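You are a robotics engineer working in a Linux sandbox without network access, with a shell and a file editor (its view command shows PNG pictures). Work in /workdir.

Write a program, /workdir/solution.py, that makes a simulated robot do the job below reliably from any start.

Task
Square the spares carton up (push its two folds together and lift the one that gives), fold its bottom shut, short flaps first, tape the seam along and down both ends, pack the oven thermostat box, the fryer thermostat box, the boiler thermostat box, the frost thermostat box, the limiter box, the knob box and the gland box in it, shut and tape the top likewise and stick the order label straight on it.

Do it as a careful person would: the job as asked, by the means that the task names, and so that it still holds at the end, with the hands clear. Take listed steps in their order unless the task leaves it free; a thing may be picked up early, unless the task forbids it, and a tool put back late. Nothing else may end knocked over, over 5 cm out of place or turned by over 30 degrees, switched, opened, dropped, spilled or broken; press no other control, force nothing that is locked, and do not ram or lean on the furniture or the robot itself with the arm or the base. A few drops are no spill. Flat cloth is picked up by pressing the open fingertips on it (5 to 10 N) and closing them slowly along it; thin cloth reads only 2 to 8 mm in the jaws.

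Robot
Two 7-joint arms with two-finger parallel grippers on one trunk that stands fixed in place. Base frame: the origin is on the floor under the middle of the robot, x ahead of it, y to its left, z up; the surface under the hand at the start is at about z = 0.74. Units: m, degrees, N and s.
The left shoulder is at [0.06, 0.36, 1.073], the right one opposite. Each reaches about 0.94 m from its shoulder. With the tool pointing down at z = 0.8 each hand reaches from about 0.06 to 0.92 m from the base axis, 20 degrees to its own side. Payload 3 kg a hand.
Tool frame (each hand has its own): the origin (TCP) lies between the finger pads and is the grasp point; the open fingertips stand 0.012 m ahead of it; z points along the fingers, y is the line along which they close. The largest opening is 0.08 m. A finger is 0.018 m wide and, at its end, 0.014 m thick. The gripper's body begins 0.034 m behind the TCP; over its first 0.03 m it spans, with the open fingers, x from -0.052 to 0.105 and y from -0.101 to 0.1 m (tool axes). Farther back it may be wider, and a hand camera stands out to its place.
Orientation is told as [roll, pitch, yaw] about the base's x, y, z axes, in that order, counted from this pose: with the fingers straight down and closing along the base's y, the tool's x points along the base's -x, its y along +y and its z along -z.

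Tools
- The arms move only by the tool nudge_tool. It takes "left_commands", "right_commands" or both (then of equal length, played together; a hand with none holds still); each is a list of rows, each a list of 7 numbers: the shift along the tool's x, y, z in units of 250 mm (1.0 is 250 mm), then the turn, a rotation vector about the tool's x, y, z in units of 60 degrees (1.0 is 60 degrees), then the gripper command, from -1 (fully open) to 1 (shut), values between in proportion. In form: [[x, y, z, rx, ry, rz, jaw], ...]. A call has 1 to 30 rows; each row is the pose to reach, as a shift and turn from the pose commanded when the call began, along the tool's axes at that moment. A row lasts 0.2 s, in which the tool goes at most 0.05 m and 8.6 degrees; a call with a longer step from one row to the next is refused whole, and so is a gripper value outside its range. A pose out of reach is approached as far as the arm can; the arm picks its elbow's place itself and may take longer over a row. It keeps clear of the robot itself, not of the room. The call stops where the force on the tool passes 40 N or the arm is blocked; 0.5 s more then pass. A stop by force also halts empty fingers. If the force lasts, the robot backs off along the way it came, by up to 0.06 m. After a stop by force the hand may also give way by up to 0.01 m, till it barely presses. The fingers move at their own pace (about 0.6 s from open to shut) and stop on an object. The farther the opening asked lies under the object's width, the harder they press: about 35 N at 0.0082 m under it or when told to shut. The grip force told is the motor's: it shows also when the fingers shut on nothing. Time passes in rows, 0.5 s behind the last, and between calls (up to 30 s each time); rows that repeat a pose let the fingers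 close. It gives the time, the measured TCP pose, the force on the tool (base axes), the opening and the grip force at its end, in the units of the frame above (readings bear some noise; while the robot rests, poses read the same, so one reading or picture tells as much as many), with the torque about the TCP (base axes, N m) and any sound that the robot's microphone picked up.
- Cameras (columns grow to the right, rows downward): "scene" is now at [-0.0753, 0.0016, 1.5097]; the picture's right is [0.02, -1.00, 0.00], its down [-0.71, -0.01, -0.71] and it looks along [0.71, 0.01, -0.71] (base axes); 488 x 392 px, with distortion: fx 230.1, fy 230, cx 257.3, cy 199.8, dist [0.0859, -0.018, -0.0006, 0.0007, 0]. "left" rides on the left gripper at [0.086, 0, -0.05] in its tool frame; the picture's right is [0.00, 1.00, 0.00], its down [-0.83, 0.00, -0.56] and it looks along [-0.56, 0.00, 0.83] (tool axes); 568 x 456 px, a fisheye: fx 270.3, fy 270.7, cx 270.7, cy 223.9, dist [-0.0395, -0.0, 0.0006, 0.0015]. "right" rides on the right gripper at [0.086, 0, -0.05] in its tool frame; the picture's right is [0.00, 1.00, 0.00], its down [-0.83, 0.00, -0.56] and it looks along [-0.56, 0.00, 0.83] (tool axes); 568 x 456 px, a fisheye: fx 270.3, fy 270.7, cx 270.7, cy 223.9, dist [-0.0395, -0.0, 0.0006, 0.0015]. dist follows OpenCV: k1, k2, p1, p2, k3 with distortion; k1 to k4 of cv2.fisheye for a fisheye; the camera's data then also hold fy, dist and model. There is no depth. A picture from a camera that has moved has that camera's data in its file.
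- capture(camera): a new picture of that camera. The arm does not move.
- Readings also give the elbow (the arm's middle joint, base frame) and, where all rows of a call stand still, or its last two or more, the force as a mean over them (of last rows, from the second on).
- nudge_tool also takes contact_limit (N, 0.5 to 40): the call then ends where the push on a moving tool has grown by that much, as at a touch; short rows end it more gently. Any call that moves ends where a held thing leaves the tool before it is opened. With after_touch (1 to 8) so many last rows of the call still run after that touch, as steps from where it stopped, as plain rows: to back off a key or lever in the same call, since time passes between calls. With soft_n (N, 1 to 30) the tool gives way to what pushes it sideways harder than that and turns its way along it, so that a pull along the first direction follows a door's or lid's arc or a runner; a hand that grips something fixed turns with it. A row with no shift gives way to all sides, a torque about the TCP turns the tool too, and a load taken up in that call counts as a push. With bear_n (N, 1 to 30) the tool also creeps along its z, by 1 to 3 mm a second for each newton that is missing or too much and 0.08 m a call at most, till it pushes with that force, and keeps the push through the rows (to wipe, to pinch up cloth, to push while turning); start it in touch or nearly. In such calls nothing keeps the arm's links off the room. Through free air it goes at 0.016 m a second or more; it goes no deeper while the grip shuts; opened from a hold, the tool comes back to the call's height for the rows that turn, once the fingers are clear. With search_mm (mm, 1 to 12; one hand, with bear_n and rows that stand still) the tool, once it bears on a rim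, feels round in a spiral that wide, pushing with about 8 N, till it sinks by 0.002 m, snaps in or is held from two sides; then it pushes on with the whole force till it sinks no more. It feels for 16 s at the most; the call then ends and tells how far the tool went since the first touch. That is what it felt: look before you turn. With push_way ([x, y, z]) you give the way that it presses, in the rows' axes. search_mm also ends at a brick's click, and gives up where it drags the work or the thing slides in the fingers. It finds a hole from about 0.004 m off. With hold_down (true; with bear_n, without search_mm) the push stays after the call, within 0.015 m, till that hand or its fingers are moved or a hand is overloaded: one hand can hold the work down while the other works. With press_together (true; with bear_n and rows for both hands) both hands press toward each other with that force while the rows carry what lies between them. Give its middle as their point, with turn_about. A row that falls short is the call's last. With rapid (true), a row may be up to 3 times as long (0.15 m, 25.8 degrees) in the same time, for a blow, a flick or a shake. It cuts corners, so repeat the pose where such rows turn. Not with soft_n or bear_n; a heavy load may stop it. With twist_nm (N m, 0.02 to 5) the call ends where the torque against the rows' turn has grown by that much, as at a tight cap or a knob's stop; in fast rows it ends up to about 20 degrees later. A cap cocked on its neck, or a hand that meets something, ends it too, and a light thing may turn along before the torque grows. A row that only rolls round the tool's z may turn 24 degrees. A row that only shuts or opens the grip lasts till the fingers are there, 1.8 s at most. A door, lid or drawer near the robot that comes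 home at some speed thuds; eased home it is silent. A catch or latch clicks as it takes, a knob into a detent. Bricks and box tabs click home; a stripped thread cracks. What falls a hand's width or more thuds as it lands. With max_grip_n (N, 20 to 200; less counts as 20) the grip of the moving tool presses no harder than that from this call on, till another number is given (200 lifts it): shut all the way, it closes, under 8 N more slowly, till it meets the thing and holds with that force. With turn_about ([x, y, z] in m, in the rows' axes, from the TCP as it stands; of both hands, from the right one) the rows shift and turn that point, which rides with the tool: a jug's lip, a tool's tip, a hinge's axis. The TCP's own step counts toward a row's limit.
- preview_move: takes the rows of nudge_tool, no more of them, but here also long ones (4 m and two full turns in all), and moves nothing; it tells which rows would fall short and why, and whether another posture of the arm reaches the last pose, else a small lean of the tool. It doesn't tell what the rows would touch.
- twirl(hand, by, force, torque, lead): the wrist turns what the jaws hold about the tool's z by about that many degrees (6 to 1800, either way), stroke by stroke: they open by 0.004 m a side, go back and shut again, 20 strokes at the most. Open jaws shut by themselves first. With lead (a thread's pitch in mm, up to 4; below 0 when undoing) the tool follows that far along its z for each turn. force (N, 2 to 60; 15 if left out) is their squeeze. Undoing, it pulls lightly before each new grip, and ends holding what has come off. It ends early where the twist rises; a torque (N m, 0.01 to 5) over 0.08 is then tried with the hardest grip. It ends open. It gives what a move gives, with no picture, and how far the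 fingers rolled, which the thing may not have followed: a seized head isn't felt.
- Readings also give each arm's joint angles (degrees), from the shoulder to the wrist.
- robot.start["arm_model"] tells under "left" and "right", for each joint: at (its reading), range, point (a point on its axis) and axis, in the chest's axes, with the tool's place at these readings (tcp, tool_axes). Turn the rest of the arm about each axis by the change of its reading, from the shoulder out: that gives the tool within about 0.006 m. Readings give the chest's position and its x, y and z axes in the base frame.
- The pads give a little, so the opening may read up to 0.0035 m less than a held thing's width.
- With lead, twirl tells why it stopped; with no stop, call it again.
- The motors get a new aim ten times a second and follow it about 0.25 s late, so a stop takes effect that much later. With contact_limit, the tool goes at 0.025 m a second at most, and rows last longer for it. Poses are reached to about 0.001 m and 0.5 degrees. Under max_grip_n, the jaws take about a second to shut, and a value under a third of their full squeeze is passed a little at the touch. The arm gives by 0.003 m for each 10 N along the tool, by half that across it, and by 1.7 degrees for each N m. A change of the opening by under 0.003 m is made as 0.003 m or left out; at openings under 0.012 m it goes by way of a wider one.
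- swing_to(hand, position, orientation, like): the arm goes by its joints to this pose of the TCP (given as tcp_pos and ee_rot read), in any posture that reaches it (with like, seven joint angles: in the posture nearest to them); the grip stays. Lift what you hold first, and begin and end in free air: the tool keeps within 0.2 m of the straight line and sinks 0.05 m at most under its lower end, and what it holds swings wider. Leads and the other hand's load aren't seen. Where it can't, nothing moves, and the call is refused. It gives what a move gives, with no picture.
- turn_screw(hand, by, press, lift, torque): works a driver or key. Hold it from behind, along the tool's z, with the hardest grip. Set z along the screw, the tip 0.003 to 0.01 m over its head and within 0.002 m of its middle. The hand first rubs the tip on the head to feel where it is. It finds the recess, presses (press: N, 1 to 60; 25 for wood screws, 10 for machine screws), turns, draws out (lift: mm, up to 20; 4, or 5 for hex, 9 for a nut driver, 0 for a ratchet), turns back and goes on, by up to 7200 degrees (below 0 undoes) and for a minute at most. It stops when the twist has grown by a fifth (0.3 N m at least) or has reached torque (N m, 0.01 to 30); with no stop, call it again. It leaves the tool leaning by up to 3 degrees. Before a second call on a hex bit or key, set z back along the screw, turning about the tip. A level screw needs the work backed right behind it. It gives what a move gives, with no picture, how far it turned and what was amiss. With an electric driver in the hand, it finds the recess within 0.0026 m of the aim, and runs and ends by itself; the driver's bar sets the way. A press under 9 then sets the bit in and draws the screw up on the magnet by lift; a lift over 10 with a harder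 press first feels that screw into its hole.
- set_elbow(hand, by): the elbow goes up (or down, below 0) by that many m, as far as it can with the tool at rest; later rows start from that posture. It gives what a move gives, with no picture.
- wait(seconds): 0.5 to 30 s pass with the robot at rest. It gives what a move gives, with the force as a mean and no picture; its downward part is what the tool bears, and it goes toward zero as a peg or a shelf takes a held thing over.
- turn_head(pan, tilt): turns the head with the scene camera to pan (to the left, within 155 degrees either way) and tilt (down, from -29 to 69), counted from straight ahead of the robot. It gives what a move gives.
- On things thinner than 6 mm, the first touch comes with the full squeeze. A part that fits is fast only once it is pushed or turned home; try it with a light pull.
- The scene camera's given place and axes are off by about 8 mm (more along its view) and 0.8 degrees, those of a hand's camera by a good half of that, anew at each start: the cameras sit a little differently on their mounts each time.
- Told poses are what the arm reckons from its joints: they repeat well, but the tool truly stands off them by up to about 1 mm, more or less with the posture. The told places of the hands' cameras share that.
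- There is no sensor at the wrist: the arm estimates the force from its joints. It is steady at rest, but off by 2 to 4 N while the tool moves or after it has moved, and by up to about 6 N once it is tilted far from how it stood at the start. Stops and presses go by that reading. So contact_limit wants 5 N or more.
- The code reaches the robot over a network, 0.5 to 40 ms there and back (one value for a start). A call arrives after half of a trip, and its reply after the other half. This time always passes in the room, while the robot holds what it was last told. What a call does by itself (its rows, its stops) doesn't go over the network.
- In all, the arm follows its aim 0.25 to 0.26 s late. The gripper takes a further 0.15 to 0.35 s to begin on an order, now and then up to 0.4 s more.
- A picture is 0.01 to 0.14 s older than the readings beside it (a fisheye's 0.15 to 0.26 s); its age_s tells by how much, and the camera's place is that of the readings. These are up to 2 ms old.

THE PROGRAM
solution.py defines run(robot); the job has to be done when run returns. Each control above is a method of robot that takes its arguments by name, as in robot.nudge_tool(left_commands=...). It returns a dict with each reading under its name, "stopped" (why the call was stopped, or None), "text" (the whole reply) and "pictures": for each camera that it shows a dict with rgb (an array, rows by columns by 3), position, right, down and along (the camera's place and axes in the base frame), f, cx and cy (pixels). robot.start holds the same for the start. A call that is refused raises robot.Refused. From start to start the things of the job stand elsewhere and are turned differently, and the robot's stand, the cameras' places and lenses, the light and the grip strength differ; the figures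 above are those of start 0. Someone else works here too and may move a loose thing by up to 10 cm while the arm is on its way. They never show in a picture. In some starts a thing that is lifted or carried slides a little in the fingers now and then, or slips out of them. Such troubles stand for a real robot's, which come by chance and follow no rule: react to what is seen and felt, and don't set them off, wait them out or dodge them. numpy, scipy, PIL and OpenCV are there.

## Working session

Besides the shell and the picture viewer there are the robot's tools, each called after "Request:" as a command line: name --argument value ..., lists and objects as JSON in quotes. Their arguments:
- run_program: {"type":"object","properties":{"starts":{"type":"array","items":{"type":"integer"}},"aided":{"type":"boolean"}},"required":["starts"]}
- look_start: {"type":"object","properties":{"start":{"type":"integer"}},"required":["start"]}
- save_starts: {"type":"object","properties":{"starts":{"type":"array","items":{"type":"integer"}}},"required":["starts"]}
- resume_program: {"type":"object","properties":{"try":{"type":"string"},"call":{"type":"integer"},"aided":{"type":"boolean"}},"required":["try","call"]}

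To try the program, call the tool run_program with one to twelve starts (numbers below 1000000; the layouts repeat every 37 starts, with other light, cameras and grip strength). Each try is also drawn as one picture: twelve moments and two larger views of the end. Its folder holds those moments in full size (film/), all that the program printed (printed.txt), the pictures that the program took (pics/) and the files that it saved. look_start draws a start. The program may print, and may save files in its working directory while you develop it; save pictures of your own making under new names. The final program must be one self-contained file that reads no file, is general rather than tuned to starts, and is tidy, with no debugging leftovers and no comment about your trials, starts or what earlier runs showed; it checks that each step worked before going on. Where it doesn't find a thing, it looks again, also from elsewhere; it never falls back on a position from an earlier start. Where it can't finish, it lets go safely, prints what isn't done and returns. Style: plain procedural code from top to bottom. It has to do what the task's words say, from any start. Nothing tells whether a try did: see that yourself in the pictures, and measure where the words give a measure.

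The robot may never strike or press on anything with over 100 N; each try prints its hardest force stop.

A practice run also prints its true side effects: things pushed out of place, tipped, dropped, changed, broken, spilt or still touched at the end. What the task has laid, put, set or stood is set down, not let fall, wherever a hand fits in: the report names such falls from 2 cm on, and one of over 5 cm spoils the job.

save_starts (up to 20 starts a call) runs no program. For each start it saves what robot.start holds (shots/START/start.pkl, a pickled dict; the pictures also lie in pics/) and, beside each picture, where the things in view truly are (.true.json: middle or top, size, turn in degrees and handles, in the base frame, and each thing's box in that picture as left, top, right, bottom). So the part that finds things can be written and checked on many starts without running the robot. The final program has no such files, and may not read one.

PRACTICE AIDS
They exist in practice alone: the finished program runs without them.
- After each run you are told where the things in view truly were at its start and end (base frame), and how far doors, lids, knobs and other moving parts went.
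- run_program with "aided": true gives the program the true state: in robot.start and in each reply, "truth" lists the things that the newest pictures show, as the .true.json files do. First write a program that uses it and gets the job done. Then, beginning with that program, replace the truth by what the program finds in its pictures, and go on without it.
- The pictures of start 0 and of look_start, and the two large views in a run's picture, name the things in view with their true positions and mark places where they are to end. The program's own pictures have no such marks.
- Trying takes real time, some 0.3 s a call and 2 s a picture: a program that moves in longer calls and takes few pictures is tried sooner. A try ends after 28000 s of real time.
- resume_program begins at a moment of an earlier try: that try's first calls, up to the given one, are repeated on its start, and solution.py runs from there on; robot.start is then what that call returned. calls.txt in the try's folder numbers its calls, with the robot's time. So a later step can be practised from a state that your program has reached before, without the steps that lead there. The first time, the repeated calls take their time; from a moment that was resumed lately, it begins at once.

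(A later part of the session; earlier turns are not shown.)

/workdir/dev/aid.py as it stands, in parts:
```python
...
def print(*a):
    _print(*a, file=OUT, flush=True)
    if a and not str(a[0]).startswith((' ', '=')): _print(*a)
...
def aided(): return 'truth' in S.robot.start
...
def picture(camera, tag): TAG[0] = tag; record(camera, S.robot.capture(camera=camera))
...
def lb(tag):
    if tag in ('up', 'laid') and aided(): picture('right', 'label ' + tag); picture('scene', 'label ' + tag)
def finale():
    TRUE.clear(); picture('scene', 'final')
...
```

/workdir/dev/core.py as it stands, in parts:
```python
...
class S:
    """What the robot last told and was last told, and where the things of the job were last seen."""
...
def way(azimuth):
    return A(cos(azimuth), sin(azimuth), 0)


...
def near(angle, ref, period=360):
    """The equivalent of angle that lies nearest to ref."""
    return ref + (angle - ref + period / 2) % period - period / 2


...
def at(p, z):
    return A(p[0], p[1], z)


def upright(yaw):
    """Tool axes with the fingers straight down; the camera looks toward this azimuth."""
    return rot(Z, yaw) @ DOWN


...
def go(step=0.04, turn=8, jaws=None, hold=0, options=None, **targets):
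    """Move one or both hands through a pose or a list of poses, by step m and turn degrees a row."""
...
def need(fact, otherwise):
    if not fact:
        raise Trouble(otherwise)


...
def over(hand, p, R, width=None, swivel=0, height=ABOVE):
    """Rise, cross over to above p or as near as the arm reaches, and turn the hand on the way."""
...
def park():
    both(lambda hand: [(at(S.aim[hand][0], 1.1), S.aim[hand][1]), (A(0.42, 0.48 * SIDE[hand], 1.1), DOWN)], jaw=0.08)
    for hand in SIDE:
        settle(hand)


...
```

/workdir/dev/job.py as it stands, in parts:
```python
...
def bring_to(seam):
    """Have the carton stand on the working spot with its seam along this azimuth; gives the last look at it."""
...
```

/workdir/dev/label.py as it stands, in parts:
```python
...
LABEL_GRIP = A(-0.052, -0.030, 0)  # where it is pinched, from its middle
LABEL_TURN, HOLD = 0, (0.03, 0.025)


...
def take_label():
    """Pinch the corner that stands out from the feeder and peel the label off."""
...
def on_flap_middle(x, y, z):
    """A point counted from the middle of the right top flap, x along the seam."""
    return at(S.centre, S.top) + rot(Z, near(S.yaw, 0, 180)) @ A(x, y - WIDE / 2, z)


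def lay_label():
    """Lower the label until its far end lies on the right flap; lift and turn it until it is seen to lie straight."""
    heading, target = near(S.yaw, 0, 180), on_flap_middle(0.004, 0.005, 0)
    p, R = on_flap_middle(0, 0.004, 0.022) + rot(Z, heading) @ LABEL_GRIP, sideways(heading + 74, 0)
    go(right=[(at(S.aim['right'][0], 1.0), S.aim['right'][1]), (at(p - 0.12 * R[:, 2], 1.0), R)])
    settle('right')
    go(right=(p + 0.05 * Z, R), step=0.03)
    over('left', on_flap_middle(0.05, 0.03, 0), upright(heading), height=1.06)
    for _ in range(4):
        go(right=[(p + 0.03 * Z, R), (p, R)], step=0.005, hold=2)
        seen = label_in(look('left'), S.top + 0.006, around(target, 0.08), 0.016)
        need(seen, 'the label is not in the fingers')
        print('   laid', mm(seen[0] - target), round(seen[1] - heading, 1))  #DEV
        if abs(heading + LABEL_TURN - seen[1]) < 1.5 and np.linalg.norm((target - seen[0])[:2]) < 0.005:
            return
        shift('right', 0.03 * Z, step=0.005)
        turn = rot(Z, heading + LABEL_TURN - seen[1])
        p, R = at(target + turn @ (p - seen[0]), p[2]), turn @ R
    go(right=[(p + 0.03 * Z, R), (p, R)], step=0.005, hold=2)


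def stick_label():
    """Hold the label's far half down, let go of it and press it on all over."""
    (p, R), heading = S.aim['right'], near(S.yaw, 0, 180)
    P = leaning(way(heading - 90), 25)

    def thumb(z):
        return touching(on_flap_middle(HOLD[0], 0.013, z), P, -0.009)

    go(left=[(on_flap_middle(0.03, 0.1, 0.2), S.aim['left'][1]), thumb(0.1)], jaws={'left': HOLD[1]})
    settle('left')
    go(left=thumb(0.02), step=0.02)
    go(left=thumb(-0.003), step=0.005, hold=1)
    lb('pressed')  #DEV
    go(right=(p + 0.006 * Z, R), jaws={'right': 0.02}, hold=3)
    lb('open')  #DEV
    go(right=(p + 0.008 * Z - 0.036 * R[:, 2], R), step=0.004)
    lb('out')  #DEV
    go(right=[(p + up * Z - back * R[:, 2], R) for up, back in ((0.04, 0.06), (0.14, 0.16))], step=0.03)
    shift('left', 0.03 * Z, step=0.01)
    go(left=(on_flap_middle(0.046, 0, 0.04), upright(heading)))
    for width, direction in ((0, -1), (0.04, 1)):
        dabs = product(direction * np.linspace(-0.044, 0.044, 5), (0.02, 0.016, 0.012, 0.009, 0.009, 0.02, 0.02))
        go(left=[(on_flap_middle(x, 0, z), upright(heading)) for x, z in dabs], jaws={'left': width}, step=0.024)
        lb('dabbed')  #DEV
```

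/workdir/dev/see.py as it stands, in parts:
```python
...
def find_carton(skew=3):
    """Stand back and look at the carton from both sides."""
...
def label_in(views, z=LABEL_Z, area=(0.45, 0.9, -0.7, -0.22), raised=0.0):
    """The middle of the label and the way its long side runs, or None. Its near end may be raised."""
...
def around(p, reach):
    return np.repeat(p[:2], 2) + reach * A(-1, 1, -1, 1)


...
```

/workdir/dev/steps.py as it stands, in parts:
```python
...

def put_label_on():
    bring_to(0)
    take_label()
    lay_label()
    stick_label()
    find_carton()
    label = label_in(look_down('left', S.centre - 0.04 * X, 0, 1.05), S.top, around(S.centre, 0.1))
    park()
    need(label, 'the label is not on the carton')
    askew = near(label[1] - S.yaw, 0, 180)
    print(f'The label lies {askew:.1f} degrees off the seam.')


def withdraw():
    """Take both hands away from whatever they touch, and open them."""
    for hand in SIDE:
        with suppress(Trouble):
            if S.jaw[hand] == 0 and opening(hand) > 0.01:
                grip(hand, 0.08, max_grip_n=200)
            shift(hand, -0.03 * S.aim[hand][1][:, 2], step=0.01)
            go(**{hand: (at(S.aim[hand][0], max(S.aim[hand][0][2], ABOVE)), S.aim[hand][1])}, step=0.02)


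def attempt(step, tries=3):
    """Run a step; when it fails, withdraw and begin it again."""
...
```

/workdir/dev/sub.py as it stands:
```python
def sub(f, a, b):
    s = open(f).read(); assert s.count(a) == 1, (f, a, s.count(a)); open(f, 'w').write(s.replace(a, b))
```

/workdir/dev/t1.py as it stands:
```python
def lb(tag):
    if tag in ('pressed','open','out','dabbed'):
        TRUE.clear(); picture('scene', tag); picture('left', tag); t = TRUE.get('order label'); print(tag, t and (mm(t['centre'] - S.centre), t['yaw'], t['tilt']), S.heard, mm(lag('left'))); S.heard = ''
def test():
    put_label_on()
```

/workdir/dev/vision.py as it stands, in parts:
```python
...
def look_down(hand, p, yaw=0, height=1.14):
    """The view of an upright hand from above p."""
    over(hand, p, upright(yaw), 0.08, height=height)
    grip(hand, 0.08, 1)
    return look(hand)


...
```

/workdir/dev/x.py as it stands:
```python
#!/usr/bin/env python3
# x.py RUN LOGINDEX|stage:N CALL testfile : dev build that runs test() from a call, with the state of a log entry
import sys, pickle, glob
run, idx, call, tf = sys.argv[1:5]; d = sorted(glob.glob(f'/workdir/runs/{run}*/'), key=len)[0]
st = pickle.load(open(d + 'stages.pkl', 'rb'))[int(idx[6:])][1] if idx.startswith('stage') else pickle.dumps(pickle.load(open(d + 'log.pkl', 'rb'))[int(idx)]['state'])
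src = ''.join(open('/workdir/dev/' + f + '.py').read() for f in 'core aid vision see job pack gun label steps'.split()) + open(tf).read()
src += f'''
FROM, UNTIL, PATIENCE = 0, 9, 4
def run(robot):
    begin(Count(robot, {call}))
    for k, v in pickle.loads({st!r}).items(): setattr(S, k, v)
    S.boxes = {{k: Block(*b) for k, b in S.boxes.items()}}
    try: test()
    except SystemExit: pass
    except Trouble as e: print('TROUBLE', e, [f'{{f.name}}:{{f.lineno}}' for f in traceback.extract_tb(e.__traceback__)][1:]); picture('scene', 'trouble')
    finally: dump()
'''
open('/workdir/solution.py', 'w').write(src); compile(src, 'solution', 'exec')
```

```bash
cd /workdir/dev; python3 - <<'E'
from sub import sub
sub('label.py', "LABEL_TURN, HOLD = 0, (0.03, 0.025)\n", "")
s = open('label.py').read().replace("heading + LABEL_TURN - seen[1]", "heading - seen[1]").replace("HOLD[0]", "0.03").replace("HOLD[1]", "0.025")
s = s.replace('''def stick_label():
    """Hold the label's far half down, let go of it and press it on all over."""''', '''def let_label_go():
    """Hold the label's far half down with two fingertips and draw the other hand off it."""''')
a = s.index("    go(left=(on_flap_middle(0.046, 0, 0.04)")
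s = s[:a] + '''

def label_on_carton():
    find_carton()
    return label_in(look_down('left', S.centre - 0.04 * X, 0, 1.05), S.top, around(S.centre, 0.1))


def press_label(centre, heading):
    """Press the label on along its middle and then along its sides; wiping would drag the carton."""
    def spot(x, z):
        return at(centre + x * way(heading), S.top + z), upright(heading)

    go(left=spot(0.046, 0.04), jaws={'left': 0})
    for width, direction in ((0, -1), (0.04, 1)):
        dabs = product(direction * np.linspace(-0.044, 0.044, 5), (0.02, 0.016, 0.012, 0.009, 0.009, 0.02, 0.02))
        go(left=[spot(*dab) for dab in dabs], jaws={'left': width}, step=0.024)
'''
open('label.py', 'w').write(s)
s = open('steps.py').read(); a = s.index('def put_label_on'); b = s.index('def withdraw')
s = s[:a] + '''def put_label_on():
    label = label_on_carton()
    if not label:
        bring_to(0)
        take_label()
        attempt(lay_label)
        let_label_go()
        label = label_on_carton()
    need(label, 'the label is not on the carton')
    press_label(*label)
    label = label_on_carton()
    park()
    need(label, 'the label did not stay on the carton')
    print(f'The label lies {abs(near(label[1] - S.yaw, 0, 180)):.1f} degrees off the seam.')


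''' + s[b:]
open('steps.py', 'w').write(s)
sub('aid.py', "    if tag in ('up', 'laid') and aided(): picture('right', 'label ' + tag); picture('scene', 'label ' + tag)\n", "    pass\n")
E
cat > sm.sh <<'E'
#!/bin/bash
# sm.sh RUN : compact summary of all starts of a run
for d in $(ls -d /workdir/runs/$1_start*/ | sort -V); do echo -n "$(basename $d): "
awk '/^   touch/{printf "t%.1f ",$2*1000} /^   strain/{printf "s%.0f ",$2*1000} /^   folds/{printf "f%s ",$2} /^   force/{printf "F%.0f ",$2} /^   slide/{gsub(/[\[\]]/,""); printf "sl%s/%s ",$2,$4} /^   laid/{gsub(/[\[\]]/,""); printf "laid%s,%s,%s ",$2,$3,$5} /^   aside/{if($2>0)printf "aside%s ",$2} /^   cameras/{printf "c%s ",$2} /FINAL/{sub(/.*FINAL label/,""); printf "%s",$0} END{print ""}' $d/log.txt
grep -E "TROUBLE|BOX.*(none|True)" $d/log.txt | sed 's/ qL.*//' | cut -c1-150 | head -${2:-4}; done
E
chmod +x sm.sh; ./sm.sh 095; ./m.py - 0 9 4
```

```text
095_start1: c1.0 f0.55 s8 F37 sl-1/0.77 F37 sl0/0.79  [-4 -43 845] 4.0 0 troubles 0 t 902 calls 454
095_start2: c0.88 f0.55 f0.57 s6 F20 sl2/0.85 F20 sl2/0.88  [-3 -44 845] 2.0 0 troubles 1 t 938 calls 481
   TROUBLE call 49 t 84 ['square_carton:1424']
095_start4: c0.92 f0.6 s6 F21 sl-2/0.62 F21 sl-1/0.81  [-3 -44 845] 1.0 0 troubles 0 t 960 calls 475
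095_start6: c0.91 f0.61 s9 F20 sl1/0.83 
   BOX gland none
   BOX gland none
   BOX gland none
   BOX gland none
```

Request:
run_program --starts '[6,7,9,11,12,13,15,16,24,35]' --aided true

```text
start 6: the program ran to its end; ended at 979 s after 491 calls; force stops 0; side effects: none; picture: runs/098_start6/film.png
truly, at the start (base frame, m): oven thermostat box middle [0.537, 0.28, 0.76], turned -145.0 degrees; spares carton inside top [0.638, -0.001, 0.828], turned -92.0 degrees; fryer thermostat box middle [0.883, 0.213, 0.76], turned 69.0 degrees; boiler thermostat box middle [0.739, 0.399, 0.76], turned 72.0 degrees; frost thermostat box middle [0.656, 0.215, 0.76], turned 89.0 degrees; limiter box middle [0.558, 0.438, 0.758], turned 122.0 degrees; knob box middle [0.767, 0.223, 0.761], turned -102.0 degrees; gland box middle [0.868, 0.377, 0.755], turned 125.0 degrees; order label middle [0.564, -0.545, 0.815], turned -73.0 degrees; spares carton back bottom flap middle [0.582, -0.169, 0.752], turned to 0.0 degrees (shut 90.0, open 0.0); spares carton back wall middle [0.676, -0.173, 0.752], turned to 178.0 degrees (shut 90.0, open 0.0); spares carton front bottom flap middle [0.589, 0.0, 0.742], turned to 0.0 degrees (shut 90.0, open 0.0); spares carton back top flap middle [0.77, -0.177, 0.752], turned to 0.0 degrees (shut 90.0, open 0.0); spares carton left bottom flap middle [0.594, 0.035, 0.749], turned to 0.0 degrees (shut 90.0, open 0.0); spares carton left wall middle [0.684, 0.032, 0.749], turned to 2.0 degrees (shut 90.0, open 0.0); spares carton front top flap middle [0.776, -0.007, 0.742], turned to 0.0 degrees (shut 90.0, open 0.0)
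truly, at the end (base frame, m): spares carton middle [0.635, 0.078, 0.792], turned 0.0 degrees; order label middle [0.639, -0.052, 0.845], turned -88.0 degrees; label feeder middle [0.589, -0.537, 0.777], turned -73.0 degrees
truly, parts that move: spares carton back bottom flap turns from 90 (shut) to 0 (open) degrees: 0 at the start, 0 to 90.3 on the way, 90.1 at the end; spares carton back wall turns from 90 (shut) to 0 (open) degrees: 178 at the start, 45 to 178 on the way, 90.1 at the end; spares carton front bottom flap turns from 90 (shut) to 0 (open) degrees: 0 at the start, 0 to 90.3 on the way, 90.1 at the end; spares carton back top flap turns from 90 (shut) to 0 (open) degrees: 0 at the start, -24 to 90.3 on the way, 90.2 at the end; spares carton left bottom flap turns from 90 (shut) to 0 (open) degrees: 0 at the start, 0 to 99.2 on the way, 89.9 at the end; spares carton left wall turns from 90 (shut) to 0 (open) degrees: 2 at the start, 2 to 135 on the way, 89.9 at the end; spares carton front top flap turns from 90 (shut) to 0 (open) degrees: 0 at the start, -24.8 to 90.3 on the way, 90.2 at the end; spares carton left top flap turns from 90 (shut) to 0 (open) degrees: 0 at the start, 0 to 99.4 on the way, 89.9 at the end
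The label lies 2.1 degrees off the seam.
The carton is packed, taped and labelled.

start 7: the program ran to its end; ended at 947 s after 481 calls; force stops 0; side effects: none; picture: runs/098_start7/film.png
truly, at the start (base frame, m): spares carton middle [0.648, 0.015, 0.742], turned -90.0 degrees; oven thermostat box middle [0.563, 0.313, 0.76], turned -123.0 degrees; spares carton inside top [0.603, 0.015, 0.828], turned -90.0 degrees; fryer thermostat box middle [0.726, 0.273, 0.76], turned -109.0 degrees; boiler thermostat box middle [0.815, 0.405, 0.76], turned 167.0 degrees; frost thermostat box middle [0.703, 0.408, 0.76], turned -89.0 degrees; limiter box middle [0.868, 0.119, 0.758], turned 18.0 degrees; knob box middle [0.854, 0.034, 0.761], turned -57.0 degrees; gland box middle [0.849, 0.233, 0.755], turned 37.0 degrees; order label middle [0.732, -0.523, 0.815], turned -83.0 degrees; spares carton back wall middle [0.647, -0.155, 0.752], turned to 178.0 degrees (shut 90.0, open 0.0); spares carton back bottom flap middle [0.554, -0.155, 0.752], turned to 0.0 degrees (shut 90.0, open 0.0); spares carton left bottom flap middle [0.558, 0.05, 0.749], turned to 0.0 degrees (shut 90.0, open 0.0); spares carton left wall middle [0.648, 0.05, 0.749], turned to 2.0 degrees (shut 90.0, open 0.0); spares carton back top flap middle [0.741, -0.155, 0.752], turned to 0.0 degrees (shut 90.0, open 0.0); spares carton left top flap middle [0.738, 0.05, 0.749], turned to 0.0 degrees (shut 90.0, open 0.0)
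truly, at the end (base frame, m): spares carton middle [0.633, 0.077, 0.792], turned 0.0 degrees; order label middle [0.632, -0.053, 0.845], turned -87.0 degrees; red tape gun middle [0.669, -0.36, 0.769], turned -1.0 degrees
truly, parts that move: spares carton back wall turns from 90 (shut) to 0 (open) degrees: 178 at the start, 45 to 178 on the way, 90.1 at the end; spares carton back bottom flap turns from 90 (shut) to 0 (open) degrees: 0 at the start, 0 to 90.3 on the way, 90.1 at the end; spares carton left bottom flap turns from 90 (shut) to 0 (open) degrees: 0 at the start, 0 to 99.3 on the way, 89.7 at the end; spares carton left wall turns from 90 (shut) to 0 (open) degrees: 2 at the start, 2 to 135 on the way, 89.9 at the end; spares carton back top flap turns from 90 (shut) to 0 (open) degrees: 0 at the start, -24.9 to 90.3 on the way, 90.2 at the end; spares carton left top flap turns from 90 (shut) to 0 (open) degrees: 0 at the start, 0 to 99.2 on the way, 89.9 at the end; spares carton front bottom flap turns from 90 (shut) to 0 (open) degrees: 0 at the start, 0 to 90.3 on the way, 90.1 at the end; spares carton front top flap turns from 90 (shut) to 0 (open) degrees: 0 at the start, -25.2 to 90.3 on the way, 90.2 at the end
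The label lies 3.5 degrees off the seam.
The carton is packed, taped and labelled.

start 9: the program ran to its end; ended at 420 s after 193 calls; force stops 0; side effects: sp gun on the floor; picture: runs/098_start9/film.png
truly, at the start (base frame, m): oven thermostat box middle [0.585, 0.365, 0.76], turned -88.0 degrees; spares carton inside top [0.64, 0.17, 0.828], turned -90.0 degrees; fryer thermostat box middle [0.874, 0.353, 0.76], turned 77.0 degrees; boiler thermostat box middle [0.817, 0.541, 0.76], turned -103.0 degrees; frost thermostat box middle [0.67, 0.356, 0.76], turned 0.0 degrees; limiter box middle [0.746, 0.362, 0.758], turned -169.0 degrees; knob box middle [0.66, 0.555, 0.761], turned -121.0 degrees; gland box middle [0.878, 0.272, 0.755], turned 179.0 degrees; order label middle [0.725, -0.385, 0.815], turned -90.0 degrees; spares carton back bottom flap middle [0.591, 0.0, 0.752], turned to 0.0 degrees (shut 90.0, open 0.0); spares carton back wall middle [0.685, 0.0, 0.752], turned to 178.0 degrees (shut 90.0, open 0.0); spares carton front bottom flap middle [0.591, 0.17, 0.742], turned to 0.0 degrees (shut 90.0, open 0.0); spares carton left bottom flap middle [0.595, 0.205, 0.749], turned to 0.0 degrees (shut 90.0, open 0.0); spares carton left wall middle [0.685, 0.205, 0.749], turned to 2.0 degrees (shut 90.0, open 0.0); spares carton back top flap middle [0.779, 0.0, 0.752], turned to 0.0 degrees (shut 90.0, open 0.0); red tape gun middle [0.704, -0.225, 0.769], turned 0.0 degrees
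truly, at the end (base frame, m): spares carton middle [0.829, -0.008, 0.876], turned 33.0 degrees; oven thermostat box middle [0.585, 0.365, 0.76], turned -88.0 degrees; spares carton inside top [0.782, 0.065, 0.921], turned 33.0 degrees; fryer thermostat box middle [0.745, 0.632, 0.76], turned 0.0 degrees; boiler thermostat box middle [0.817, 0.541, 0.76], turned -103.0 degrees; frost thermostat box middle [0.565, 0.634, 0.76], turned -180.0 degrees; limiter box middle [0.746, 0.362, 0.758], turned -169.0 degrees; knob box middle [0.66, 0.555, 0.761], turned -121.0 degrees; gland box middle [0.563, 0.492, 0.755], turned 120.0 degrees; order label middle [0.725, -0.385, 0.815], turned -90.0 degrees; spares carton back wall middle [0.735, 0.138, 0.876], turned to 90.2 degrees (shut 90.0, open 0.0); spares carton back bottom flap middle [0.759, 0.102, 0.927], turned to 90.3 degrees (shut 90.0, open 0.0); spares carton left bottom flap middle [0.716, 0.022, 0.923], turned to 90.0 degrees (shut 90.0, open 0.0); spares carton back top flap middle [0.735, 0.138, 0.783], turned to 0.4 degrees (shut 90.0, open 0.0); spares carton right bottom flap middle [0.848, 0.108, 0.923], turned to 90.0 degrees (shut 90.0, open 0.0); spares carton left wall middle [0.68, -0.001, 0.876], turned to 89.8 degrees (shut 90.0, open 0.0)
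truly, parts that move: spares carton back bottom flap turns from 90 (shut) to 0 (open) degrees: 0 at the start, 0 to 90.3 on the way, 90.3 at the end; spares carton back wall turns from 90 (shut) to 0 (open) degrees: 178 at the start, 45 to 178 on the way, 90.2 at the end; spares carton front bottom flap turns from 90 (shut) to 0 (open) degrees: 0 at the start, 0 to 90.3 on the way, 90.2 at the end; spares carton left bottom flap turns from 90 (shut) to 0 (open) degrees: 0 at the start, 0 to 99.1 on the way, 90 at the end; spares carton left wall turns from 90 (shut) to 0 (open) degrees: 2 at the start, 2 to 135 on the way, 89.8 at the end; spares carton back top flap turns from 90 (shut) to 0 (open) degrees: 0 at the start, 0 to 0.8 on the way, 0.4 at the end; spares carton left top flap turns from 90 (shut) to 0 (open) degrees: 0 at the start, 0 to 0 on the way, 0 at the end; spares carton front top flap turns from 90 (shut) to 0 (open) degrees: 0 at the start, 0 to 0.8 on the way, 0.8 at the end
tape_seam: a pose is out of reach
tape_seam: a pose is out of reach
tape_seam: a pose is out of reach
Not done: tape the bottom; turn the carton over; pack the boxes; fold the top shut; tape the top; stick the label on.

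start 11: the program ran to its end; ended at 1092 s after 554 calls; force stops 0; side effects: none; picture: runs/098_start11/film.png
truly, at the start (base frame, m): spares carton middle [0.635, 0.02, 0.742], turned -90.0 degrees; oven thermostat box middle [0.813, 0.22, 0.76], turned 66.0 degrees; spares carton inside top [0.59, 0.02, 0.828], turned -90.0 degrees; fryer thermostat box middle [0.678, 0.191, 0.76], turned -104.0 degrees; boiler thermostat box middle [0.723, 0.321, 0.76], turned 100.0 degrees; frost thermostat box middle [0.725, 0.404, 0.76], turned -83.0 degrees; limiter box middle [0.904, 0.247, 0.758], turned -15.0 degrees; knob box middle [0.565, 0.397, 0.761], turned -170.0 degrees; gland box middle [0.831, 0.076, 0.755], turned -51.0 degrees; order label middle [0.675, -0.535, 0.815], turned -90.0 degrees; spares carton back wall middle [0.635, -0.15, 0.752], turned to 178.0 degrees (shut 90.0, open 0.0); spares carton back top flap middle [0.729, -0.15, 0.752], turned to 0.0 degrees (shut 90.0, open 0.0); spares carton back bottom flap middle [0.541, -0.15, 0.752], turned to 0.0 degrees (shut 90.0, open 0.0); spares carton left wall middle [0.635, 0.055, 0.749], turned to 2.0 degrees (shut 90.0, open 0.0); spares carton front top flap middle [0.729, 0.02, 0.742], turned to 0.0 degrees (shut 90.0, open 0.0); spares carton front bottom flap middle [0.541, 0.02, 0.742], turned to 0.0 degrees (shut 90.0, open 0.0)
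truly, at the end (base frame, m): spares carton middle [0.635, 0.077, 0.792], turned 0.0 degrees; order label middle [0.639, -0.052, 0.845], turned -87.0 degrees; label feeder middle [0.701, -0.535, 0.777], turned -90.0 degrees; red tape gun middle [0.653, -0.372, 0.769], turned 1.0 degrees
truly, parts that move: spares carton back wall turns from 90 (shut) to 0 (open) degrees: 178 at the start, 45 to 178 on the way, 90.1 at the end; spares carton back top flap turns from 90 (shut) to 0 (open) degrees: 0 at the start, -25.6 to 90.3 on the way, 90.2 at the end; spares carton back bottom flap turns from 90 (shut) to 0 (open) degrees: 0 at the start, 0 to 90.3 on the way, 90 at the end; spares carton left wall turns from 90 (shut) to 0 (open) degrees: 2 at the start, 2 to 135 on the way, 89.9 at the end; spares carton front top flap turns from 90 (shut) to 0 (open) degrees: 0 at the start, -24.6 to 90.3 on the way, 90.2 at the end; spares carton front bottom flap turns from 90 (shut) to 0 (open) degrees: 0 at the start, 0 to 90.3 on the way, 90.1 at the end; spares carton left bottom flap turns from 90 (shut) to 0 (open) degrees: 0 at the start, 0 to 99 on the way, 89.9 at the end; spares carton left top flap turns from 90 (shut) to 0 (open) degrees: 0 at the start, 0 to 99.3 on the way, 89.9 at the end
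square_carton: the carton did not open between the hands
The label lies 2.4 degrees off the seam.
The carton is packed, taped and labelled.

start 12: the program ran to its end; ended at 1215 s after 615 calls; force stops 0; side effects: none; picture: runs/098_start12/film.png
truly, at the start (base frame, m): spares carton middle [0.621, 0.054, 0.742], turned -69.0 degrees; oven thermostat box middle [0.634, 0.293, 0.76], turned 34.0 degrees; spares carton inside top [0.58, 0.038, 0.828], turned -69.0 degrees; fryer thermostat box middle [0.892, 0.162, 0.76], turned 52.0 degrees; boiler thermostat box middle [0.891, -0.073, 0.76], turned -14.0 degrees; frost thermostat box middle [0.615, 0.446, 0.76], turned -20.0 degrees; limiter box middle [0.751, 0.456, 0.758], turned 78.0 degrees; knob box middle [0.762, 0.235, 0.761], turned -66.0 degrees; gland box middle [0.93, 0.363, 0.755], turned -66.0 degrees; order label middle [0.684, -0.495, 0.815], turned -119.0 degrees; spares carton back bottom flap middle [0.595, -0.139, 0.752], turned to 0.0 degrees (shut 90.0, open 0.0); spares carton back wall middle [0.682, -0.105, 0.752], turned to 178.0 degrees (shut 90.0, open 0.0); spares carton back top flap middle [0.77, -0.072, 0.752], turned to 0.0 degrees (shut 90.0, open 0.0); spares carton front bottom flap middle [0.534, 0.02, 0.742], turned to 0.0 degrees (shut 90.0, open 0.0); spares carton left bottom flap middle [0.525, 0.054, 0.749], turned to 0.0 degrees (shut 90.0, open 0.0); spares carton left wall middle [0.609, 0.086, 0.749], turned to 2.0 degrees (shut 90.0, open 0.0)
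truly, at the end (base frame, m): spares carton middle [0.621, 0.077, 0.792], turned 0.0 degrees; order label middle [0.626, -0.051, 0.845], turned -88.0 degrees; label feeder middle [0.707, -0.508, 0.777], turned -119.0 degrees
truly, parts that move: spares carton back bottom flap turns from 90 (shut) to 0 (open) degrees: 0 at the start, 0 to 90.3 on the way, 90 at the end; spares carton back wall turns from 90 (shut) to 0 (open) degrees: 178 at the start, 45 to 178 on the way, 90.1 at the end; spares carton back top flap turns from 90 (shut) to 0 (open) degrees: 0 at the start, -25 to 90.3 on the way, 90 at the end; spares carton front bottom flap turns from 90 (shut) to 0 (open) degrees: 0 at the start, 0 to 90.3 on the way, 90 at the end; spares carton left bottom flap turns from 90 (shut) to 0 (open) degrees: 0 at the start, 0 to 99.3 on the way, 89.8 at the end; spares carton left wall turns from 90 (shut) to 0 (open) degrees: 2 at the start, 2 to 135 on the way, 89.9 at the end; spares carton left top flap turns from 90 (shut) to 0 (open) degrees: 0 at the start, 0 to 99.5 on the way, 89.9 at the end; spares carton front top flap turns from 90 (shut) to 0 (open) degrees: 0 at the start, -25.3 to 90.3 on the way, 90.2 at the end
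The fryer thermostat box: stopped in row 1 (left hand): the held thing left the tool; the commanded pose is now the measured one
tape_seam: the tape was not cut
The label lies 2.2 degrees off the seam.
The carton is packed, taped and labelled.

start 13: the program ran to its end; ended at 1022 s after 512 calls; force stops 1, the hardest at 40 N; side effects: none; picture: runs/098_start13/film.png
truly, at the start (base frame, m): spares carton middle [0.62, 0.01, 0.742], turned -55.0 degrees; oven thermostat box middle [0.526, 0.451, 0.76], turned 19.0 degrees; spares carton inside top [0.584, -0.015, 0.828], turned -55.0 degrees; fryer thermostat box middle [0.893, 0.214, 0.76], turned 37.0 degrees; boiler thermostat box middle [0.518, 0.224, 0.76], turned 70.0 degrees; frost thermostat box middle [0.622, 0.343, 0.76], turned 137.0 degrees; limiter box middle [0.723, 0.247, 0.758], turned -6.0 degrees; knob box middle [0.728, 0.369, 0.761], turned 6.0 degrees; gland box middle [0.759, 0.48, 0.755], turned 145.0 degrees; order label middle [0.786, -0.531, 0.815], turned -97.0 degrees; spares carton back bottom flap middle [0.64, -0.183, 0.752], turned to 0.0 degrees (shut 90.0, open 0.0); spares carton back wall middle [0.717, -0.129, 0.752], turned to 178.0 degrees (shut 90.0, open 0.0); spares carton front bottom flap middle [0.543, -0.043, 0.742], turned to 0.0 degrees (shut 90.0, open 0.0); spares carton back top flap middle [0.794, -0.076, 0.752], turned to 0.0 degrees (shut 90.0, open 0.0); red tape gun middle [0.67, -0.384, 0.769], turned 2.0 degrees; spares carton left bottom flap middle [0.527, -0.012, 0.749], turned to 0.0 degrees (shut 90.0, open 0.0)
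truly, at the end (base frame, m): spares carton middle [0.635, 0.077, 0.792], turned 0.0 degrees; order label middle [0.638, -0.052, 0.845], turned -88.0 degrees; red tape gun middle [0.667, -0.384, 0.769], turned 2.0 degrees
truly, parts that move: spares carton back bottom flap turns from 90 (shut) to 0 (open) degrees: 0 at the start, 0 to 90.3 on the way, 90 at the end; spares carton back wall turns from 90 (shut) to 0 (open) degrees: 178 at the start, 45 to 178 on the way, 90.1 at the end; spares carton front bottom flap turns from 90 (shut) to 0 (open) degrees: 0 at the start, 0 to 90.3 on the way, 90 at the end; spares carton back top flap turns from 90 (shut) to 0 (open) degrees: 0 at the start, -25 to 90.3 on the way, 90.2 at the end; spares carton left bottom flap turns from 90 (shut) to 0 (open) degrees: 0 at the start, 0 to 99.3 on the way, 89.7 at the end; spares carton left wall turns from 90 (shut) to 0 (open) degrees: 2 at the start, 2 to 135 on the way, 89.9 at the end; spares carton left top flap turns from 90 (shut) to 0 (open) degrees: 0 at the start, 0 to 99.5 on the way, 89.9 at the end; spares carton front top flap turns from 90 (shut) to 0 (open) degrees: 0 at the start, -24.8 to 90.3 on the way, 90.2 at the end
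put_label_on: stopped in row 3 (left hand): the force on the tool passed its limit at 40 N (the readings are from after the stop); the commanded pose is now the measured one
The label lies 2.0 degrees off the seam.
The carton is packed, taped and labelled.

start 15: the program ran to its end; ended at 1028 s after 510 calls; force stops 0; side effects: none; picture: runs/098_start15/film.png
truly, at the start (base frame, m): oven thermostat box middle [0.589, 0.273, 0.76], turned 132.0 degrees; spares carton inside top [0.551, 0.093, 0.828], turned -91.0 degrees; fryer thermostat box middle [0.806, 0.154, 0.76], turned 94.0 degrees; boiler thermostat box middle [0.893, 0.397, 0.76], turned -54.0 degrees; frost thermostat box middle [0.532, 0.437, 0.76], turned -115.0 degrees; limiter box middle [0.695, 0.413, 0.758], turned -22.0 degrees; knob box middle [0.907, 0.304, 0.761], turned 151.0 degrees; gland box middle [0.793, 0.44, 0.755], turned 161.0 degrees; order label middle [0.675, -0.435, 0.815], turned -90.0 degrees; spares carton back bottom flap middle [0.501, -0.076, 0.752], turned to 0.0 degrees (shut 90.0, open 0.0); spares carton back wall middle [0.594, -0.077, 0.752], turned to 178.0 degrees (shut 90.0, open 0.0); spares carton front bottom flap middle [0.502, 0.093, 0.742], turned to 0.0 degrees (shut 90.0, open 0.0); spares carton left bottom flap middle [0.506, 0.129, 0.749], turned to 0.0 degrees (shut 90.0, open 0.0); spares carton left wall middle [0.596, 0.128, 0.749], turned to 2.0 degrees (shut 90.0, open 0.0); spares carton back top flap middle [0.688, -0.078, 0.752], turned to 0.0 degrees (shut 90.0, open 0.0); spares carton front top flap middle [0.69, 0.092, 0.742], turned to 0.0 degrees (shut 90.0, open 0.0)
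truly, at the end (base frame, m): spares carton middle [0.635, 0.106, 0.792], turned 0.0 degrees; order label middle [0.638, -0.026, 0.845], turned -88.0 degrees; label feeder middle [0.701, -0.435, 0.777], turned -90.0 degrees
truly, parts that move: spares carton back bottom flap turns from 90 (shut) to 0 (open) degrees: 0 at the start, 0 to 90.3 on the way, 90 at the end; spares carton back wall turns from 90 (shut) to 0 (open) degrees: 178 at the start, 45 to 178 on the way, 90.1 at the end; spares carton front bottom flap turns from 90 (shut) to 0 (open) degrees: 0 at the start, 0 to 90.3 on the way, 90.1 at the end; spares carton left bottom flap turns from 90 (shut) to 0 (open) degrees: 0 at the start, 0 to 99.6 on the way, 89.9 at the end; spares carton left wall turns from 90 (shut) to 0 (open) degrees: 2 at the start, 2 to 135 on the way, 89.9 at the end; spares carton back top flap turns from 90 (shut) to 0 (open) degrees: 0 at the start, -24.6 to 90.3 on the way, 90.2 at the end; spares carton front top flap turns from 90 (shut) to 0 (open) degrees: 0 at the start, -24.8 to 90.3 on the way, 90.2 at the end; spares carton left top flap turns from 90 (shut) to 0 (open) degrees: 0 at the start, 0 to 99.5 on the way, 89.9 at the end
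The boiler thermostat box: the boiler thermostat box is not in the jaws
The label lies 2.2 degrees off the seam.
The carton is packed, taped and labelled.

start 16: the program ran to its end; ended at 960 s after 486 calls; force stops 0; side effects: none; picture: runs/098_start16/film.png
truly, at the start (base frame, m): oven thermostat box middle [0.497, 0.242, 0.76], turned -125.0 degrees; spares carton inside top [0.611, 0.115, 0.828], turned -107.0 degrees; fryer thermostat box middle [0.85, -0.021, 0.76], turned -145.0 degrees; boiler thermostat box middle [0.717, 0.344, 0.76], turned 61.0 degrees; frost thermostat box middle [0.603, 0.315, 0.76], turned -83.0 degrees; limiter box middle [0.526, 0.4, 0.758], turned -35.0 degrees; knob box middle [0.842, 0.37, 0.761], turned -64.0 degrees; gland box middle [0.685, 0.45, 0.755], turned -72.0 degrees; order label middle [0.695, -0.521, 0.815], turned -101.0 degrees; spares carton back bottom flap middle [0.513, -0.033, 0.752], turned to 0.0 degrees (shut 90.0, open 0.0); spares carton back wall middle [0.603, -0.061, 0.752], turned to 178.0 degrees (shut 90.0, open 0.0); spares carton back top flap middle [0.692, -0.089, 0.752], turned to 0.0 degrees (shut 90.0, open 0.0); spares carton front bottom flap middle [0.565, 0.129, 0.742], turned to 0.0 degrees (shut 90.0, open 0.0); spares carton left bottom flap middle [0.579, 0.162, 0.749], turned to 0.0 degrees (shut 90.0, open 0.0); spares carton left wall middle [0.665, 0.135, 0.749], turned to 2.0 degrees (shut 90.0, open 0.0); spares carton front top flap middle [0.744, 0.073, 0.742], turned to 0.0 degrees (shut 90.0, open 0.0)
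truly, at the end (base frame, m): spares carton middle [0.636, 0.09, 0.792], turned 0.0 degrees; order label middle [0.634, -0.039, 0.845], turned -88.0 degrees; label feeder middle [0.721, -0.527, 0.777], turned -101.0 degrees
truly, parts that move: spares carton back bottom flap turns from 90 (shut) to 0 (open) degrees: 0 at the start, 0 to 90.3 on the way, 90.1 at the end; spares carton back wall turns from 90 (shut) to 0 (open) degrees: 178 at the start, 45 to 178 on the way, 90.1 at the end; spares carton back top flap turns from 90 (shut) to 0 (open) degrees: 0 at the start, -24.6 to 90.3 on the way, 90.2 at the end; spares carton front bottom flap turns from 90 (shut) to 0 (open) degrees: 0 at the start, 0 to 90.3 on the way, 90 at the end; spares carton left bottom flap turns from 90 (shut) to 0 (open) degrees: 0 at the start, 0 to 99.2 on the way, 89.9 at the end; spares carton left wall turns from 90 (shut) to 0 (open) degrees: 2 at the start, 2 to 135 on the way, 89.9 at the end; spares carton front top flap turns from 90 (shut) to 0 (open) degrees: 0 at the start, -24.5 to 90.3 on the way, 90.2 at the end; spares carton left top flap turns from 90 (shut) to 0 (open) degrees: 0 at the start, 0 to 99.6 on the way, 89.9 at the end
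The frost thermostat box: the frost thermostat box is not in the jaws
The label lies 2.3 degrees off the seam.
The carton is packed, taped and labelled.

start 24: the program ran to its end; ended at 601 s after 297 calls; force stops 0; side effects: none; picture: runs/098_start24/film.png
truly, at the start (base frame, m): oven thermostat box middle [0.585, 0.365, 0.76], turned -88.0 degrees; spares carton inside top [0.64, 0.17, 0.828], turned -90.0 degrees; fryer thermostat box middle [0.682, 0.349, 0.76], turned -61.0 degrees; boiler thermostat box middle [0.779, 0.338, 0.76], turned 90.0 degrees; frost thermostat box middle [0.594, 0.491, 0.76], turned -13.0 degrees; limiter box middle [0.807, 0.532, 0.758], turned -142.0 degrees; knob box middle [0.889, 0.196, 0.761], turned -29.0 degrees; gland box middle [0.897, 0.112, 0.755], turned 140.0 degrees; order label middle [0.725, -0.385, 0.815], turned -90.0 degrees; spares carton back bottom flap middle [0.591, 0.0, 0.752], turned to 0.0 degrees (shut 90.0, open 0.0); spares carton back wall middle [0.685, 0.0, 0.752], turned to 178.0 degrees (shut 90.0, open 0.0); spares carton front bottom flap middle [0.591, 0.17, 0.742], turned to 0.0 degrees (shut 90.0, open 0.0); spares carton left bottom flap middle [0.595, 0.205, 0.749], turned to 0.0 degrees (shut 90.0, open 0.0); red tape gun middle [0.704, -0.225, 0.769], turned 0.0 degrees; spares carton back top flap middle [0.779, 0.0, 0.752], turned to 0.0 degrees (shut 90.0, open 0.0); spares carton left wall middle [0.685, 0.205, 0.749], turned to 2.0 degrees (shut 90.0, open 0.0)
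truly, at the end (base frame, m): spares carton middle [0.635, -0.019, 0.876], turned 1.0 degrees; oven thermostat box middle [0.585, 0.365, 0.76], turned -88.0 degrees; spares carton inside top [0.634, 0.067, 0.921], turned 1.0 degrees; fryer thermostat box middle [0.707, 0.454, 0.76], turned 180.0 degrees; boiler thermostat box middle [0.779, 0.338, 0.76], turned 90.0 degrees; frost thermostat box middle [0.594, 0.491, 0.76], turned -13.0 degrees; limiter box middle [0.807, 0.532, 0.758], turned -142.0 degrees; knob box middle [0.567, 0.613, 0.761], turned -90.0 degrees; gland box middle [0.683, 0.576, 0.755], turned -30.0 degrees; order label middle [0.725, -0.385, 0.815], turned -90.0 degrees; red tape gun middle [0.702, -0.212, 0.769], turned 2.0 degrees; label feeder middle [0.751, -0.385, 0.777], turned -90.0 degrees; spares carton back wall middle [0.633, 0.154, 0.876], turned to 90.1 degrees (shut 90.0, open 0.0); spares carton front bottom flap middle [0.635, 0.024, 0.927], turned to 90.0 degrees (shut 90.0, open 0.0); spares carton back bottom flap middle [0.634, 0.111, 0.927], turned to 90.3 degrees (shut 90.0, open 0.0); spares carton front top flap middle [0.635, -0.018, 0.783], turned to 1.4 degrees (shut 90.0, open 0.0)
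truly, parts that move: spares carton back bottom flap turns from 90 (shut) to 0 (open) degrees: 0 at the start, 0 to 90.3 on the way, 90.3 at the end; spares carton back wall turns from 90 (shut) to 0 (open) degrees: 178 at the start, 45 to 178 on the way, 90.1 at the end; spares carton front bottom flap turns from 90 (shut) to 0 (open) degrees: 0 at the start, 0 to 90.3 on the way, 90 at the end; spares carton left bottom flap turns from 90 (shut) to 0 (open) degrees: 0 at the start, 0 to 100.1 on the way, 90 at the end; spares carton back top flap turns from 90 (shut) to 0 (open) degrees: 0 at the start, 0 to 0.8 on the way, 0.8 at the end; spares carton left wall turns from 90 (shut) to 0 (open) degrees: 2 at the start, 2 to 135 on the way, 89.9 at the end; spares carton left top flap turns from 90 (shut) to 0 (open) degrees: 0 at the start, 0 to 0 on the way, 0 at the end; spares carton front top flap turns from 90 (shut) to 0 (open) degrees: 0 at the start, 0 to 1.4 on the way, 1.4 at the end
tape_seam: the seam is not covered
tape_seam: the tape did not run along the seam
tape_seam: the seam is not covered
Not done: tape the bottom; turn the carton over; pack the boxes; fold the top shut; tape the top; stick the label on.

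start 35: the program ran to its end; ended at 1031 s after 514 calls; force stops 0; side effects: none; picture: runs/098_start35/film.png
truly, at the start (base frame, m): spares carton middle [0.611, 0.015, 0.742], turned -91.0 degrees; oven thermostat box middle [0.578, 0.217, 0.76], turned -100.0 degrees; spares carton inside top [0.567, 0.016, 0.828], turned -91.0 degrees; fryer thermostat box middle [0.836, -0.003, 0.76], turned -151.0 degrees; boiler thermostat box middle [0.714, 0.224, 0.76], turned -65.0 degrees; frost thermostat box middle [0.826, 0.375, 0.76], turned -76.0 degrees; limiter box middle [0.855, 0.223, 0.758], turned 41.0 degrees; knob box middle [0.569, 0.301, 0.761], turned -54.0 degrees; gland box middle [0.857, 0.123, 0.755], turned -82.0 degrees; order label middle [0.727, -0.574, 0.815], turned -79.0 degrees; spares carton back bottom flap middle [0.515, -0.153, 0.752], turned to 0.0 degrees (shut 90.0, open 0.0); spares carton back wall middle [0.609, -0.155, 0.752], turned to 178.0 degrees (shut 90.0, open 0.0); spares carton front bottom flap middle [0.518, 0.016, 0.742], turned to 0.0 degrees (shut 90.0, open 0.0); spares carton left bottom flap middle [0.522, 0.052, 0.749], turned to 0.0 degrees (shut 90.0, open 0.0); spares carton back top flap middle [0.703, -0.156, 0.752], turned to 0.0 degrees (shut 90.0, open 0.0); spares carton left wall middle [0.612, 0.05, 0.749], turned to 2.0 degrees (shut 90.0, open 0.0)
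truly, at the end (base frame, m): spares carton middle [0.637, 0.077, 0.792], turned 0.0 degrees; order label middle [0.635, -0.052, 0.845], turned -88.0 degrees
truly, parts that move: spares carton back bottom flap turns from 90 (shut) to 0 (open) degrees: 0 at the start, 0 to 90.3 on the way, 90 at the end; spares carton back wall turns from 90 (shut) to 0 (open) degrees: 178 at the start, 45 to 178 on the way, 90.1 at the end; spares carton front bottom flap turns from 90 (shut) to 0 (open) degrees: 0 at the start, 0 to 90.3 on the way, 90 at the end; spares carton left bottom flap turns from 90 (shut) to 0 (open) degrees: 0 at the start, 0 to 99.3 on the way, 89.8 at the end; spares carton back top flap turns from 90 (shut) to 0 (open) degrees: 0 at the start, -25.1 to 90.3 on the way, 90.2 at the end; spares carton left wall turns from 90 (shut) to 0 (open) degrees: 2 at the start, 2 to 135 on the way, 89.9 at the end; spares carton left top flap turns from 90 (shut) to 0 (open) degrees: 0 at the start, 0 to 99.6 on the way, 89.9 at the end; spares carton front top flap turns from 90 (shut) to 0 (open) degrees: 0 at the start, -24.6 to 90.3 on the way, 90.2 at the end
The fryer thermostat box: the fryer thermostat box is not in the jaws
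The label lies 2.5 degrees off the seam.
The carton is packed, taped and labelled.
```

```bash
cd /workdir/dev; ./sm.sh 098
```

```text
098_start6: c0.91 f0.6 t7.4 s9 F20 sl1/0.9 F20 sl1/0.92 laid-6,-2,-0.3 laid0,-0,0.2  [4 -43 845] 2.0 0 troubles 0 t 979 calls 491
098_start7: c0.95 f0.59 t6.1 s7 F35 sl1/0.75 F35 sl-2/0.73 laid-4,-2,-0.2  [-1 -43 845] 3.0 0 troubles 0 t 947 calls 481
098_start9: c0.97 f0.64 t7.8 s8 F21 sl-1/0.86 
   TROUBLE call 178 t 407 ['tape_seam:1506', 'put_gun_back:1272', 'go:162']
   TROUBLE call 184 t 413 ['tape_seam:1500', 'bring_to:978', 'find_carton:597', 'stand_back:263', 'both:167', 'go:162']
   TROUBLE call 189 t 417 ['tape_seam:1500', 'bring_to:978', 'find_carton:597', 'stand_back:263', 'both:167', 'go:162']
098_start11: c0.91 f0.42 t6.9 s-1 f0.56 t7.3 s8 F33 sl-2/0.79 F33 sl1/0.71 laid-7,-1,0.2 laid-0,-0,-0.3  [4 -42 845] 3.0 0 troubles 1 t 1092 calls 554
   BOX fryer thermostat none
   TROUBLE call 111 t 211 ['square_carton:1477']
   BOX fryer thermostat none
   BOX fryer thermostat none
098_start12: c0.97 f0.53 t6.2 s7 aside0.02 F31 sl-0/0.69 aside0.02 F31 sl-1/0.78 F31 sl-1/0.88 laid-5,-4,-0.6 laid-0,-0,-0.1  [5 -41 845] 2.0 0 troubles 1 t 1215 calls 615
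   TROUBLE call 492 t 956 ['tape_seam:1503']
098_start13: c0.97 f0.62 t6.5 s7 F44 sl1/0.58 F44 sl0/0.85 laid-5,-2,-0.6 laid-0,0,-0.4  [3 -42 845] 2.0 0 troubles 1 t 1022 calls 512
   TROUBLE call 485 t 961 ['put_label_on:1540', 'let_label_go:1415', 'go:162']
098_start15: c0.93 f0.58 t6.8 s8 F32 sl4/0.79 F32 sl1/0.81 laid-6,-2,0.1 laid-1,-0,-0.1  [3 -45 845] 2.0 0 troubles 0 t 1028 calls 510
098_start16: c0.91 f0.51 t6.7 s8 F24 sl3/0.83 F24 sl1/0.81 laid-4,-0,-0.1  [-2 -42 845] 2.0 0 troubles 0 t 960 calls 486
098_start24: c0.96 f0.61 t8.1 s8 F34 sl1/0.75 F34 sl1/0.62 F34 sl1/0.71 
   TROUBLE call 194 t 395 []
   TROUBLE call 233 t 476 ['tape_seam:1503']
   TROUBLE call 292 t 597 []
098_start35: c0.99 f0.53 t7.1 s8 F29 sl1/0.75 F29 sl1/0.77 laid-2,1,-0.2  [-2 -42 845] 2.0 0 troubles 0 t 1031 calls 514
```

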